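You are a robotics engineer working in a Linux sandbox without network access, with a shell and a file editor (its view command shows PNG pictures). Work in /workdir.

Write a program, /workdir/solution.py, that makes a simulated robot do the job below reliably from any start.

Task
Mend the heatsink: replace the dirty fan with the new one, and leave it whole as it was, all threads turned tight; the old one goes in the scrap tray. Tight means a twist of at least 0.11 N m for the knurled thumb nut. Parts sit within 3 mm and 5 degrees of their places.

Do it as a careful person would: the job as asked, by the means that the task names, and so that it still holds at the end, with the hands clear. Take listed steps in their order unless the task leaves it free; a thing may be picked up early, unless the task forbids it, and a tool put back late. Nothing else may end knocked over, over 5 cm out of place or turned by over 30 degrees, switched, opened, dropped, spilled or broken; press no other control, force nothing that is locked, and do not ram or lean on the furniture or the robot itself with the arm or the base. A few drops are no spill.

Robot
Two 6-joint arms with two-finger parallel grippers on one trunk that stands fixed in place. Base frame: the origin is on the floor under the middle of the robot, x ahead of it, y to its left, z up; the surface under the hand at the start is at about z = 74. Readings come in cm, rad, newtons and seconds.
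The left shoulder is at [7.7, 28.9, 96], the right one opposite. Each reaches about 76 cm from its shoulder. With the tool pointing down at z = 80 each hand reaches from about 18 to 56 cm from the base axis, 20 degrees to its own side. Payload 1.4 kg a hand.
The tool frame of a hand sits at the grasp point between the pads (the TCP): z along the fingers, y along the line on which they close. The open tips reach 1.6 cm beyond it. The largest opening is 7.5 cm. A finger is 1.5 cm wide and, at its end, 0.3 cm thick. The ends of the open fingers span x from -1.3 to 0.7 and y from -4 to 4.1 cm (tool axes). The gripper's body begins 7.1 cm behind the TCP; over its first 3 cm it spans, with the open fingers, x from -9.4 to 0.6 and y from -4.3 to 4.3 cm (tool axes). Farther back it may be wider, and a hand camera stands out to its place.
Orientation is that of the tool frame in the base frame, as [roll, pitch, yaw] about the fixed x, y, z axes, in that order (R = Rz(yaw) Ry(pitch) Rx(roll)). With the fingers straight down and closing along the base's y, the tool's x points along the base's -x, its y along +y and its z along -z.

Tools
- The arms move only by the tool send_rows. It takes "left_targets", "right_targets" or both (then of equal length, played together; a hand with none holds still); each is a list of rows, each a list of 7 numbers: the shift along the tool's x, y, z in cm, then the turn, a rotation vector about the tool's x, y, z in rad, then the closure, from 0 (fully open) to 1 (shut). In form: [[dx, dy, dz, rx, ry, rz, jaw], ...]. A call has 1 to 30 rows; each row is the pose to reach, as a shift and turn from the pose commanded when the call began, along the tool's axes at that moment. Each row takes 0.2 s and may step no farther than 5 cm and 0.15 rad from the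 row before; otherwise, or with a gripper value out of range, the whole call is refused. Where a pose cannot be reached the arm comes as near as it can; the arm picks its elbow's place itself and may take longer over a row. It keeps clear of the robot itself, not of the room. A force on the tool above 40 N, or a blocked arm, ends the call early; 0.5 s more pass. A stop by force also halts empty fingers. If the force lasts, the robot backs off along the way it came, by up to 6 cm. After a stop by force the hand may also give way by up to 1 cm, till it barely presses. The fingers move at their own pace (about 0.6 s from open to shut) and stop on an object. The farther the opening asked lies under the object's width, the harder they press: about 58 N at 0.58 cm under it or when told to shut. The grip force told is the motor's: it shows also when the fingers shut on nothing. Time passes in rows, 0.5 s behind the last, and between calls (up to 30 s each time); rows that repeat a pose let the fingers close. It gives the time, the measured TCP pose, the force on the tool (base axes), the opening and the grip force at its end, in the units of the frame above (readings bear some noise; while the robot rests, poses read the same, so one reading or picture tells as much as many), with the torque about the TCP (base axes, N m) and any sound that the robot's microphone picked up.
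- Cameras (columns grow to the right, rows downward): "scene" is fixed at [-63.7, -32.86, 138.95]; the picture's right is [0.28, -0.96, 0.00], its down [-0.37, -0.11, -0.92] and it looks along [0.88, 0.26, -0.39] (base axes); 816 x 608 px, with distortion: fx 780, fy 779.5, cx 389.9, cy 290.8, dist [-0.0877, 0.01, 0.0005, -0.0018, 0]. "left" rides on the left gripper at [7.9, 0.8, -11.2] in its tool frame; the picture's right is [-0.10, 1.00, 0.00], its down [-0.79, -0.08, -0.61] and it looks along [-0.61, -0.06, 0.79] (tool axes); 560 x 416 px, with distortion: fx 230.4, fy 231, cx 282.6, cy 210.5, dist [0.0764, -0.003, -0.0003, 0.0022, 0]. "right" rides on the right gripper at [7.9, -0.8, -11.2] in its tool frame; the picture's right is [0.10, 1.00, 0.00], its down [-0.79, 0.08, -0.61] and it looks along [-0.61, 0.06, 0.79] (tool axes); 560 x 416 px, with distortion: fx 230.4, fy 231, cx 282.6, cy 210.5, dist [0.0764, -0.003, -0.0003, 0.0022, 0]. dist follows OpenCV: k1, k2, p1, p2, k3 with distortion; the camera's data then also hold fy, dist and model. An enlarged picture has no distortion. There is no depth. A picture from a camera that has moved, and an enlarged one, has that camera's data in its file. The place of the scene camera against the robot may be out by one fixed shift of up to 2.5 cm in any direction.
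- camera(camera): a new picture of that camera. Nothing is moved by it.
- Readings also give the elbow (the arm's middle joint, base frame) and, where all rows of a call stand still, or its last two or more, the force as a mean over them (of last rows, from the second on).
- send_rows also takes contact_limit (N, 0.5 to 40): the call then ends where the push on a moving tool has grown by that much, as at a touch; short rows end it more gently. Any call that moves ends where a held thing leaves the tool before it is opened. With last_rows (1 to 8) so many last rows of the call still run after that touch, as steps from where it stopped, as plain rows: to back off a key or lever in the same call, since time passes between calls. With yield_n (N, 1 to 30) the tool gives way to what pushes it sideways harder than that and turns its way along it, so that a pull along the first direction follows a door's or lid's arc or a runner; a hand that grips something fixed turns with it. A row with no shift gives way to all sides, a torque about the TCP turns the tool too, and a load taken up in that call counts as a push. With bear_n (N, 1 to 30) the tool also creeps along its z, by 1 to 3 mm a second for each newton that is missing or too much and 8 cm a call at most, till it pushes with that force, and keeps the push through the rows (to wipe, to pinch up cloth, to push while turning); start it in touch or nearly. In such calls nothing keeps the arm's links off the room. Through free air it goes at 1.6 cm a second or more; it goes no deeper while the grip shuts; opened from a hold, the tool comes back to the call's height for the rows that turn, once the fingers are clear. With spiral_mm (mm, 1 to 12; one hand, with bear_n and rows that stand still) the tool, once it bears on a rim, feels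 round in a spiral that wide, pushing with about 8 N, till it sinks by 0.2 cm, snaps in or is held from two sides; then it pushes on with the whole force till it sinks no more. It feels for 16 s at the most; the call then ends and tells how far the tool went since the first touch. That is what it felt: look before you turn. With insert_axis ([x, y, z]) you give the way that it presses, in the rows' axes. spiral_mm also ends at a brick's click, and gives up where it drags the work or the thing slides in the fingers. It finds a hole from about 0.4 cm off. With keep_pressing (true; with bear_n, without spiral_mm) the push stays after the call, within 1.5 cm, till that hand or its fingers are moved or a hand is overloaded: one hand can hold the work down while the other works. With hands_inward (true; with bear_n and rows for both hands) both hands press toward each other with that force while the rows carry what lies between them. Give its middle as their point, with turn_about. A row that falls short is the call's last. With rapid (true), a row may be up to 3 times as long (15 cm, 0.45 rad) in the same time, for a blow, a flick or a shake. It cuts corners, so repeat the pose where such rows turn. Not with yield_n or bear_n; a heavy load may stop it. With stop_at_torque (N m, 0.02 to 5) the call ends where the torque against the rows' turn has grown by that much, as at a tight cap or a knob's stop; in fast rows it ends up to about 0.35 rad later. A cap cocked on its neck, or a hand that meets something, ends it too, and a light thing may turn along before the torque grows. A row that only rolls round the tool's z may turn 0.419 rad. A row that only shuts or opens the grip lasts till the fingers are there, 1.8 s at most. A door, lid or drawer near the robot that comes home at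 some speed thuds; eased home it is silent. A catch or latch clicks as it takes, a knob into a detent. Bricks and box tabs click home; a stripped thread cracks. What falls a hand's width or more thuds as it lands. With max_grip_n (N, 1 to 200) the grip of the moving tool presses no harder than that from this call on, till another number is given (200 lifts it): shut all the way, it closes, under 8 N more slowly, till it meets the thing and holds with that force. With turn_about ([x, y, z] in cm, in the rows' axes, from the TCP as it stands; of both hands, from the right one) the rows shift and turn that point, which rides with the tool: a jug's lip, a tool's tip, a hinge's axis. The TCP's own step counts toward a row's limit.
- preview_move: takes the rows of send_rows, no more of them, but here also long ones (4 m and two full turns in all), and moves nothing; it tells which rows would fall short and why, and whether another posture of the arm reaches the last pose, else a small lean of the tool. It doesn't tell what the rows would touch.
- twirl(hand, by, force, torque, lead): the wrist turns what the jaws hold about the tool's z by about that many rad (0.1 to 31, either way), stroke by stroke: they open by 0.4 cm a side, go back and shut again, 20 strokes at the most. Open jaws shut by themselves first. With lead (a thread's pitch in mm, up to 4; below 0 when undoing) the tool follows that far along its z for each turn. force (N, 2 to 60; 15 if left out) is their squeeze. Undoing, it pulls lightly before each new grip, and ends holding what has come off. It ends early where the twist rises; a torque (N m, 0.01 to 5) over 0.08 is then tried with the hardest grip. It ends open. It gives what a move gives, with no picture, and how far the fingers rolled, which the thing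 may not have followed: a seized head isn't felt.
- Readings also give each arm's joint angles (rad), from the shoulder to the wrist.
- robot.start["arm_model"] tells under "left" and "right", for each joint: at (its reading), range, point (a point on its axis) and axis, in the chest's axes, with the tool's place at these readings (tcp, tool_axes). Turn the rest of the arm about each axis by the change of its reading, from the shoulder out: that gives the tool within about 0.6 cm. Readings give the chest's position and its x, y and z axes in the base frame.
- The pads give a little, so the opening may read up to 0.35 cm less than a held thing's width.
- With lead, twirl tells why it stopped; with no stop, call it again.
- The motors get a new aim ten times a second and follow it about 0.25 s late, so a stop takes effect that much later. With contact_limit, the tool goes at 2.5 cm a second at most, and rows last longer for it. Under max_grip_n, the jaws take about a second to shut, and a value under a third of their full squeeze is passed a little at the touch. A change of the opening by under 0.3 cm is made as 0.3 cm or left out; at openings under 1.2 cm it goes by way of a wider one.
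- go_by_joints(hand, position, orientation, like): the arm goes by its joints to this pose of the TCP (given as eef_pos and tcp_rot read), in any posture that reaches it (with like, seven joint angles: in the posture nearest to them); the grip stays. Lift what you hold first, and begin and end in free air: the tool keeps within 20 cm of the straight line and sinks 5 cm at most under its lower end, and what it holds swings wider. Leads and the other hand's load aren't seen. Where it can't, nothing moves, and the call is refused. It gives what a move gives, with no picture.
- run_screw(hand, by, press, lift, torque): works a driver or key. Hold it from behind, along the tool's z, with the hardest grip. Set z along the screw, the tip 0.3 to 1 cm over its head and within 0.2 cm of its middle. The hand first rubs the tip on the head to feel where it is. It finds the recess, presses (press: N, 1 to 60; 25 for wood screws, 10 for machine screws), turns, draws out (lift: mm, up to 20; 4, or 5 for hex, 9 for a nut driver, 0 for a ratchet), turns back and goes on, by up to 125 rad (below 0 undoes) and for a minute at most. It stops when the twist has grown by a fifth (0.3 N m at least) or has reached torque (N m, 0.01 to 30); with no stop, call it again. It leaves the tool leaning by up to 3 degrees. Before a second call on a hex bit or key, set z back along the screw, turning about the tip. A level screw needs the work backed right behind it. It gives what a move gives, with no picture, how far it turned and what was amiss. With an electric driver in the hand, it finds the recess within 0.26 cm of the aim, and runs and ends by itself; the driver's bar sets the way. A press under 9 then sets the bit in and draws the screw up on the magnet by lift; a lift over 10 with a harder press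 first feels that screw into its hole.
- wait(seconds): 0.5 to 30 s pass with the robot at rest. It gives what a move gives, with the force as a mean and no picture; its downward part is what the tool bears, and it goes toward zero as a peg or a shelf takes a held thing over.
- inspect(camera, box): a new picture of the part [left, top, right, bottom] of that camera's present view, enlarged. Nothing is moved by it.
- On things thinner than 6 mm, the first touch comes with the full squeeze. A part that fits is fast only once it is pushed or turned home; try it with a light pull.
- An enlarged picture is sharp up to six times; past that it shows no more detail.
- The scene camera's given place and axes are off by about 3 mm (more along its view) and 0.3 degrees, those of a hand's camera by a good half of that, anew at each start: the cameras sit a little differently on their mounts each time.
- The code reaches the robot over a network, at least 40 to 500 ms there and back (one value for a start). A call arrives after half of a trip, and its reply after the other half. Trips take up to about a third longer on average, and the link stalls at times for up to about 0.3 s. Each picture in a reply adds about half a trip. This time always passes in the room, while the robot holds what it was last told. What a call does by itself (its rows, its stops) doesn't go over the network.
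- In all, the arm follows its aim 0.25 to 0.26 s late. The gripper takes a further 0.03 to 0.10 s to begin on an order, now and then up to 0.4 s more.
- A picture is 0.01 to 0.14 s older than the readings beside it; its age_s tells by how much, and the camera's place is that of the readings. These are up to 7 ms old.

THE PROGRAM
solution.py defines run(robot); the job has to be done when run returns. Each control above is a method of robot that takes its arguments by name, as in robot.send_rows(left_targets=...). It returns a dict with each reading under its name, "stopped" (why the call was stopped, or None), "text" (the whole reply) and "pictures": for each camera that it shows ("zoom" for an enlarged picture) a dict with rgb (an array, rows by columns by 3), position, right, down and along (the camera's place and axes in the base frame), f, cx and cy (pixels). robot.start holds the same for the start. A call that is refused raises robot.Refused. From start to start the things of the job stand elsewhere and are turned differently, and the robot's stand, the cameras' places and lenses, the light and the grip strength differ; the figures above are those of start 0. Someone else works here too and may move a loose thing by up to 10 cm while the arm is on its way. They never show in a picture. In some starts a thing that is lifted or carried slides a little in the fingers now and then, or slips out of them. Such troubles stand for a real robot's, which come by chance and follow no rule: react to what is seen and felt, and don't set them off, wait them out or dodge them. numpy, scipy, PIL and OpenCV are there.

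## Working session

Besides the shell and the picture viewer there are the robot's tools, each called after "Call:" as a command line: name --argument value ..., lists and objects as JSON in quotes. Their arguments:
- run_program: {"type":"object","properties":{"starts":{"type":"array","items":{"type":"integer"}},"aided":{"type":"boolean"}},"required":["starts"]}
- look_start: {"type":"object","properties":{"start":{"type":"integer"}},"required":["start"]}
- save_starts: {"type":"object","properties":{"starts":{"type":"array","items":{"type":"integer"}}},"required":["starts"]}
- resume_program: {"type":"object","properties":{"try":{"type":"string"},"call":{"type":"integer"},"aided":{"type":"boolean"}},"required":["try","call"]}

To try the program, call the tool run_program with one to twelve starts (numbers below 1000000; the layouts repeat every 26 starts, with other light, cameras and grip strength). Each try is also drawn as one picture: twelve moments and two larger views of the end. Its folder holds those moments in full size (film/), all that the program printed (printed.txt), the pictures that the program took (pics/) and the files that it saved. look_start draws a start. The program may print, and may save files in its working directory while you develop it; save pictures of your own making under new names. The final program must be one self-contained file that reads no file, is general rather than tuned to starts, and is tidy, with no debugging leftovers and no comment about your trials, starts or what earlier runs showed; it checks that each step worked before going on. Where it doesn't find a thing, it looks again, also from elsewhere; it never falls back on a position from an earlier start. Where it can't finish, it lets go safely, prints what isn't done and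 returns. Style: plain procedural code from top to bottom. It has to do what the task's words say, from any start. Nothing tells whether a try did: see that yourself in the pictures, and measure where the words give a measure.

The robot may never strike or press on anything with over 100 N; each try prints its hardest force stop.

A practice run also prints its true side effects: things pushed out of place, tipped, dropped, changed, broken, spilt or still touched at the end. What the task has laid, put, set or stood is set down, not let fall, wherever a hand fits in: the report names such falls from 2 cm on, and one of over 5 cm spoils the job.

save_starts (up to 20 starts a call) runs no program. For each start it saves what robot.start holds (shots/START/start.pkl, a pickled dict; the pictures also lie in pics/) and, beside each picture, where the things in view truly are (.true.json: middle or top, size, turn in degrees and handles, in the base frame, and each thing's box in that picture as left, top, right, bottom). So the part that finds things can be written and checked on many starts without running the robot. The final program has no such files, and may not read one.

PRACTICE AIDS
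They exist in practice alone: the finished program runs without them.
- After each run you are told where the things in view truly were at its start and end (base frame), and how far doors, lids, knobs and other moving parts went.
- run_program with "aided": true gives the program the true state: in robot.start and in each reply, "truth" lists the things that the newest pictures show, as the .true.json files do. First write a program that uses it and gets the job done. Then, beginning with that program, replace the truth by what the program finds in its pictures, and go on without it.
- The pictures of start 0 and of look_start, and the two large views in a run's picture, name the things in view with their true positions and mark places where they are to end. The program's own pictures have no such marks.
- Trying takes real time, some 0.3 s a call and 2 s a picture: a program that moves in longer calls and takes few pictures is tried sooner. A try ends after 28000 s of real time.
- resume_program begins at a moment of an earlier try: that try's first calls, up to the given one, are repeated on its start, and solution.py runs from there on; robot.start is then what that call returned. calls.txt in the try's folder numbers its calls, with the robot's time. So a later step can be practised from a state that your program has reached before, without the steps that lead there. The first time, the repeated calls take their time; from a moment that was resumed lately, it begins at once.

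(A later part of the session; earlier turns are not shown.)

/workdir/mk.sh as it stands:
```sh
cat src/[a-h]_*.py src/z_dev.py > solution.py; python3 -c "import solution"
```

```bash
cd /workdir && cat src/g_nuts.py src/h_job.py src/z_dev.py
```

```text
# ---------------------------------------------------------------- the thumb nuts
# A nut is turned in strokes of the whole hand, which leans so that the wrist stays over the stud.
# A stroke runs from a swing (in degrees) to one side of the arm's bearing to as much on the other.

SWINGS = (100, 85, 70, 55, 40)
PITCH = 0.07
FREE_RISE = 0.42


def nut_seat(name, rise=0.0):
    return pose(p=(*STUDS[name], SEAT['nut'] + rise))


def nut_grip(arm, name, rise, turn):
    point = app(place_of('sink') @ nut_seat(name, rise), (0, 0, GRASP['nut'][0]))
    return pinch(point, bearing(arm, point) + turn, NUT_TILT)


def nut_arm(name):
    """The arm that turns a nut on its stud most easily, ready for work, and its swing."""
    def cost(arm, span):
        return sum(effort(arm, nut_grip(arm, name, 0, a), 3.6, ('sink',), 3) for a in (-span, 0, span)) - span / 5

    use(min(((S[hand], span) for hand in HANDS for span in SWINGS), key=lambda item: cost(*item))[0])
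    return min(((S[hand], span) for hand in HANDS for span in SWINGS if S[hand]['trained']), key=lambda item: cost(*item))


def swing(arm, name, rise, a, b):
    turns = np.linspace(a, b, int(abs(b - a) / 7.8) + 2)[1:]
    return [aim(arm, nut_grip(arm, name, rise, turn)) for turn in turns]


def nut_rise(arm, name, raw, guess):
    """How far the nut stands above its seat, from where the line of sight to it passes the stud."""
    seat = place_of('sink') @ nut_seat(name)
    seen = sight_of(arm, name, up(seat, guess), (0.3, 0.3, 0.05, 0.003, 0.003, 0.001), 0.6, raw)
    if seen is not None:
        eye, top = app(inv(seat), [S['picture']['camera'][:3, 3], app(seen, (0, 0, 1.5))])
        ray = top - eye
        nearest = eye - ray * (eye[:2] @ ray[:2]) / (ray[:2] @ ray[:2])
        DBG['rise'] = nearest - [0, 0, 1.5]
        if norm(nearest[:2]) < 0.25 and -0.3 < nearest[2] - 1.5 < FREE_RISE + 0.3:
            return nearest[2] - 1.5
    S['things'][name]['sure'] = False
    raise RuntimeError('the %s does not show on its stud' % name)


def reach_nut(arm, name, rise, turn):
    """Lowers the open fingers round the nut on its stud; gives how far it stands above its seat."""
    send(arm, [aim(arm, nut_grip(arm, name, rise + z, turn)) for z in (1.0, 0.6, 0.3, 0.1, 0.1)])
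    rise = nut_rise(arm, name, see_sink(arm), rise)
    remember(name, place_of('sink') @ nut_seat(name, rise), mounted=True)
    settle(arm, nut_grip(arm, name, rise, turn), 0.13)
    return rise


def grip_nut(arm, name, force):
    jaws(arm, 0, force)
    if not holds(arm, name):
        raise RuntimeError('the fingers did not close on the %s' % name)


def swing_back(arm, name, rise, a, b):
    jaws(arm, GRASP['nut'][1])
    send(arm, [aim(arm, nut_grip(arm, name, rise + z, a)) for z in (0.7, 1.4)] + swing(arm, name, rise + 1.4, a, b))


def come_to_nut(name, side):
    """Brings a hand over a nut on its stud, swung to one side; gives the arm, its swing and the nut's rise."""
    arm, span = nut_arm(name)
    travel(arm, nut_grip(arm, name, 2.8, side * span), GRASP['nut'][1])
    return arm, span, nut_rise(arm, name, see_sink(arm), S['things'][name]['pose'][2, 3] - SEAT['nut'])


def height_over_sink(arm):
    sight = sink_in(arm, snap_sink(arm))
    return app(inv(sight[0]) @ where(arm), (0, 0, 0))[2] if sight else np.nan


def comes_away(arm, raised):
    """Whether the hand, with its fingers shut on a nut, follows a light pull up to the raised pose."""
    low = height_over_sink(arm)
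    move(arm, raised, 0.2)
    gain = height_over_sink(arm) - low
    DBG['lift'](gain)
    return gain > 0.35


def unscrew(name):
    """Turns a nut off its stud and keeps it in the hand."""
    arm, span, rise = come_to_nut(name, -1)
    for stroke in range(2000 // span):
        rise = reach_nut(arm, name, rise, -span)
        DBG['stroke'](rise)
        held = inv(where(arm)) @ place_of(name)
        grip_nut(arm, name, 30 if stroke > 0 and rise > 0.07 else 200)
        send(arm, swing(arm, name, rise - 0.25, -span, span))
        rise += PITCH * span / 180
        if rise > FREE_RISE - 0.1:
            if comes_away(arm, nut_grip(arm, name, rise + 0.9, span)):
                break
            move(arm, nut_grip(arm, name, rise - 0.2, span), 0.3)
        swing_back(arm, name, rise, span, -span)
    else:
        raise RuntimeError('the %s does not come off' % name)
    held[1, 3] = 0
    arm.update(load=name, held=held)
    move(arm, nut_grip(arm, name, 2.0, span), 0.3)
    remember(name, where(arm) @ held)
    see_sink(arm)


def take_off_nut(name):
    find('sink')
    find(name)
    if S['things'][name]['mounted']:
        unscrew(name)
    stand_nut(name)


def start_nut(name):
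    """Sets a nut on its stud, gives it a first stroke under a light push and tries it with a light pull."""
    def facing_to(turn):
        """The nut on its seat, turned so that the hand stands turn degrees from the arm's bearing."""
        tool = place_of('sink') @ nut_seat(name) @ inv(arm['held'])
        return nut_seat(name) @ spin(bearing(arm, tool[:3, 3]) + turn - heading(arm, tool))

    def reached(turn):
        return effort(arm, place_of('sink') @ facing_to(turn) @ inv(arm['held']), 3.6, ('sink',), 2) < 30

    arm, _ = fetch(name, 'sink', [(0, nut_seat(name) @ spin(a)) for a in range(0, 360, 45)])
    first = next((a for a in range(80, -41, -15) if reached(a)), 0)
    last = next((a for a in range(first, -100, -15) if not reached(a - 15)), -100)
    goal = facing_to(first)
    thread_on(arm, goal, 0.65, 0.11)
    pivot = place_of('sink') @ up(goal, FREE_RISE - 0.5)
    stroke = [pivot @ spin(-a) @ inv(arm['held']) for a in np.linspace(0, first - last, 25)]
    send(arm, [aim(arm, T) for T in stroke[1:]])
    DBG['peck'](load_on_sink(arm), goal)
    if comes_away(arm, up(stroke[-1], 1.35)):
        raise RuntimeError('the %s has not taken the thread' % name)
    move(arm, up(stroke[-1], 0.3), 0.3)
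    let_go(arm, place_of('sink') @ nut_seat(name, FREE_RISE - PITCH / 2), mounted=True)


def run_down(arm, name, span, rise):
    """Turns a nut down to its seat with a grip that slips before it strains the thread; None if it will not go."""
    heights, step = [], PITCH * span / 180
    while len(heights) < 3 or heights[-3] - heights[-1] > 1.4 * step or heights[-1] > 0.14:
        if len(heights) > 6 and heights[-7] - heights[-1] < step:
            return None
        rise = reach_nut(arm, name, rise, span)
        heights.append(rise)
        grip_nut(arm, name, 15)
        send(arm, swing(arm, name, rise - (0.5 if rise > 0.3 else 0.1), span, -span))
        DBG['stroke'](rise)
        swing_back(arm, name, rise, -span, span)
    return rise


def twist_at_rest(arm):
    call('wait', seconds=0.7)
    return arm['twist']


def tighten(name):
    """Runs a nut down, then turns it in small steps until the wrist feels nearly twice the twist asked for."""
    arm, span, rise = come_to_nut(name, 1)
    rise = run_down(arm, name, span, rise)
    if rise is None:
        unscrew(name)
        raise RuntimeError('the %s does not run down' % name)
    for _ in range(500 // span):
        rise = reach_nut(arm, name, rise, span)
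        send(arm, swing(arm, name, rise, span, span - 15))
        idle, twists = twist_at_rest(arm), []
        grip_nut(arm, name, 200)
        for turn in range(span - 15, 7 - span, -8):
            send(arm, swing(arm, name, rise, turn, turn - 8))
            twists.append(twist_at_rest(arm) - idle)
            if sum(twist > 0.2 for twist in twists) > 1 or len(twists) > 3 and min(twists[-4:]) > 0.15:
                DBG['twist'](idle, twists)
                jaws(arm, GRASP['nut'][1])
                return lift(arm)
        DBG['twist'](idle, twists)
        swing_back(arm, name, rise, turn - 8, span)
    raise RuntimeError('the %s does not come tight' % name)


def put_on_nut(name):
    find('sink')
    find(name)
    if needs_new_grip(name) or not stands(place_of(name)):
        stand_nut(name)
    if not S['things'][name]['mounted']:
        start_nut(name)
    tighten(name)


# ---------------------------------------------------------------- the job

def recover():
    """After a mishap: notes a load that has gone, opens empty hands and lifts the hands a little."""
    call('wait', seconds=0.5)
    for arm in (S[hand] for hand in HANDS):
        name = arm['load']
        if name and not holds(arm, name):
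            remember(name, where(arm) @ arm['held'])
            S['things'][name]['sure'], arm['load'] = False, None
        if not arm['load'] and arm['width'] == 0:
            jaws(arm, min(7.5, arm['opening'] + 2))
        if where(arm)[2, 3] < TABLE + 15:
            lift(arm)


def attempt(step, *arguments):
    S['left']['barred'], S['right']['barred'] = [], []
    for tries in range(10):
        S['tries'] = tries
        try:
            if tries:
                recover()
            return step(*arguments)
        except RuntimeError as trouble:
            if tries == 9 or 'nowhere' in str(trouble) and tries > 1:
                raise
            DBG['mishap']()
            print('Trying again:', trouble)


def note_stack():
    for name in ('dirty fan', 'filter', 'guard', *STUDS):
        S['things'][name] = dict(pose=pose(p=(*STUDS.get(name, (0, 0)), SEAT[kind_of(name)])), mounted=True, sure=True)
    survey(['sink', 'rest', 'tray', 'new fan'])


def withdraw(arm):
    """Sets down whatever the hand still holds and takes the hand out of the way."""
    try:
        attempt(recover)
        if arm['load']:
            attempt(lay, arm['load'], None, free_places(arm['load']))
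        attempt(park, arm)
    except (RuntimeError, S['robot'].Refused) as trouble:
        print('The %s hand could not withdraw: %s.' % (arm['name'], trouble))


def run(robot):
    setup(robot)
    square = (0, 90, 180, 270)
    steps = [('find the things', note_stack),
             ('take off the first nut', take_off_nut, 'first nut'),
             ('take off the second nut', take_off_nut, 'second nut'),
             ('lay the guard aside', lay, 'guard', 'rest', [(0, pose(rz(a), (0, 4, 1.0))) for a in square]),
             ('lay the filter aside', lay, 'filter', 'rest', [(0, pose(rz(a), (0, -4, 1.2))) for a in square]),
             ('scrap the dirty fan', lay, 'dirty fan', 'tray', [(0, pose(rz(a), (0, 0, 0.4))) for a in square]),
             ('mount the new fan', mount, 'new fan'),
             ('mount the filter', mount, 'filter'),
             ('mount the guard', mount, 'guard'),
             ('tighten the first nut', put_on_nut, 'first nut'),
             ('tighten the second nut', put_on_nut, 'second nut')]
    del steps[:DBG.get('skip', 0)]
    try:
        while steps:
            DBG['step'](steps[0][0])
            attempt(*steps[0][1:])
            steps.pop(0)
    except (RuntimeError, robot.Refused) as trouble:
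        print('Giving up: %s. Not done: %s.' % (trouble, ', '.join(step[0] for step in steps)))
    for hand in HANDS:
        withdraw(S[hand])


# dev hooks
import pickle,traceback,time
np.set_printoptions(precision=2,suppress=True,linewidth=200)
LOG=[]; NOTES=[]; T0=time.time()
def say(*a): NOTES.append(f"[{len(LOG)}] "+' '.join(f'{x:.2f}' if isinstance(x,float) else str(x) for x in a))
_call=call
def call(control,**kw):
    r=_call(control,**kw); LOG.append(dict(name=control,kw=kw,r={k:v for k,v in r.items() if k not in ('pictures','text')},cmd={h:S[h]['command'] for h in HANDS})); return r
def _small(p): return dict({k:v for k,v in p.items() if k not in('rgb','free')},jpg=cv2.imencode('.jpg',p['rgb'],[1,96])[1],free=cv2.imencode('.png',np.uint8(p['free']))[1])
_sight_of=sight_of
def sight_of(arm,name,expected,*a,**k):
    r=_sight_of(arm,name,expected,*a,**k); p,T,sh=DBG['sight']
    LOG[-1].setdefault('sights',[]).append(dict(pic=_small(p),name=name,T=T,share=sh,expected=expected,tool=where(arm)))
    if r is None or not ('nut' in name and S['things'][name]['mounted']): say('  sight',name,'held' if arm['load']==name else '',float(sh),diff(T,expected)*[10,10,10,57,57,57])
    return r
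_sink_in=sink_in
def sink_in(arm,raw,*a):
    r=_sink_in(arm,raw,*a)
    if r is None or DBG['sink']<.85: say('  sink share',DBG['sink'],DBG['stack'])
    LOG[-1].setdefault('sights',[]).append(dict(pic=_small(develop(arm,raw)),name='sink',T=r[0] if r else place_of('sink'),share=DBG['sink'],stack=DBG.get('stack'),E=stack_outline(app(inv(place_of('sink')),(where(arm)@arm['mount'])[:3,3])).astype(np.float16)))
    return r
_learn=learn
def learn(arm,*a):
    _learn(arm,*a); m,s=DBG['learn']
    if s>15 or not arm['trained']: say('  learn',arm['name'],m*[10,10,10,57,57,57],float(s))
_choose=plan_for
def plan_for(name,base,goals):
    try: return _choose(name,base,goals)
    finally:
        p=DBG['plan']
        if len(p)>1:
            T=on_base(base,p[3])@p[2]; say('  plan',name,float(p[0]),p[1]['name'],'tilt',int(180-lean_of(p[2])),'turn',int(heading(p[1],T)-bearing(p[1],T[:3,3])),'goal',p[3][:3,3],int(yaw_of(p[3])))
DBG['mishap']=lambda: say('MISHAP',traceback.format_exc().strip().split('\n')[-1][14:150],'@',' '.join(f.name for f in traceback.extract_tb(__import__('sys').exc_info()[2])[1:]))
def _hunt(name,p,T,sh):
    say('  hunt',name,float(sh),T[:3,3],int(lean_of(T))); LOG[-1].setdefault('sights',[]).append(dict(pic=_small(p),name=name,T=T,share=sh))
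DBG['hunt']=_hunt
def _step(t):
    S['nstep']=S.get('nstep',0)+1
    say('STEP',t,int(time.time()-T0),LOG[-1]['r'].get('clock') if LOG else 0)
    pickle.dump({k:v for k,v in S.items() if k not in('robot','picture')},open('ck%d.pkl'%len(LOG),'wb'))
DBG['step']=_step
DBG['peck']=lambda part,goal: say('  peck',(part[:3,3]-[*goal[:2,3],STUD_TIP])*10,diff(part,goal)[3:]*57,'hover',DBG['hover'][:3]*10)
DBG['stroke']=lambda rise: say('  stroke',DBG['rise']*10,DBG['sight'][2],min(S['left']['twist'],S['right']['twist']),max(S['left']['twist'],S['right']['twist']))
DBG['grasp']=lambda d: say('  grasp',d[:3]*10)
DBG['label']=lambda s: say('  label',np.array(s))
DBG['lift']=lambda g: say('  lift',float(g))
DBG['twist']=lambda i,t: say('  twist',float(i),np.array(t))
_setup=setup
def setup(robot):
    if 'RESUME' not in globals(): return _setup(robot)
    import base64,zlib
    S.update(pickle.loads(zlib.decompress(base64.b64decode(RESUME[0]))),robot=robot); LOG.extend({'r':{}} for _ in range(RESUME[1])); DBG['skip']=S['nstep']-1; S['nstep']-=1
_run=run
def run(robot):
    t0=time.time()
    try: _run(robot)
    except Exception as e: say('CRASH',traceback.format_exc()[-900:]); print('CRASH',repr(e))
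    finally:
        say('END',time.time()-t0,time.process_time())
        open('notes.txt','w').write('\n'.join(NOTES)+'\n'); pickle.dump(dict(start=robot.start,log=LOG),open('log.pkl','wb'))
```

```bash
cd /workdir && sh mk.sh && tail -c 300 solution.py
```

```text
 _run(robot)
    except Exception as e: say('CRASH',traceback.format_exc()[-900:]); print('CRASH',repr(e))
    finally:
        say('END',time.time()-t0,time.process_time())
        open('notes.txt','w').write('\n'.join(NOTES)+'\n'); pickle.dump(dict(start=robot.start,log=LOG),open('log.pkl','wb'))
```

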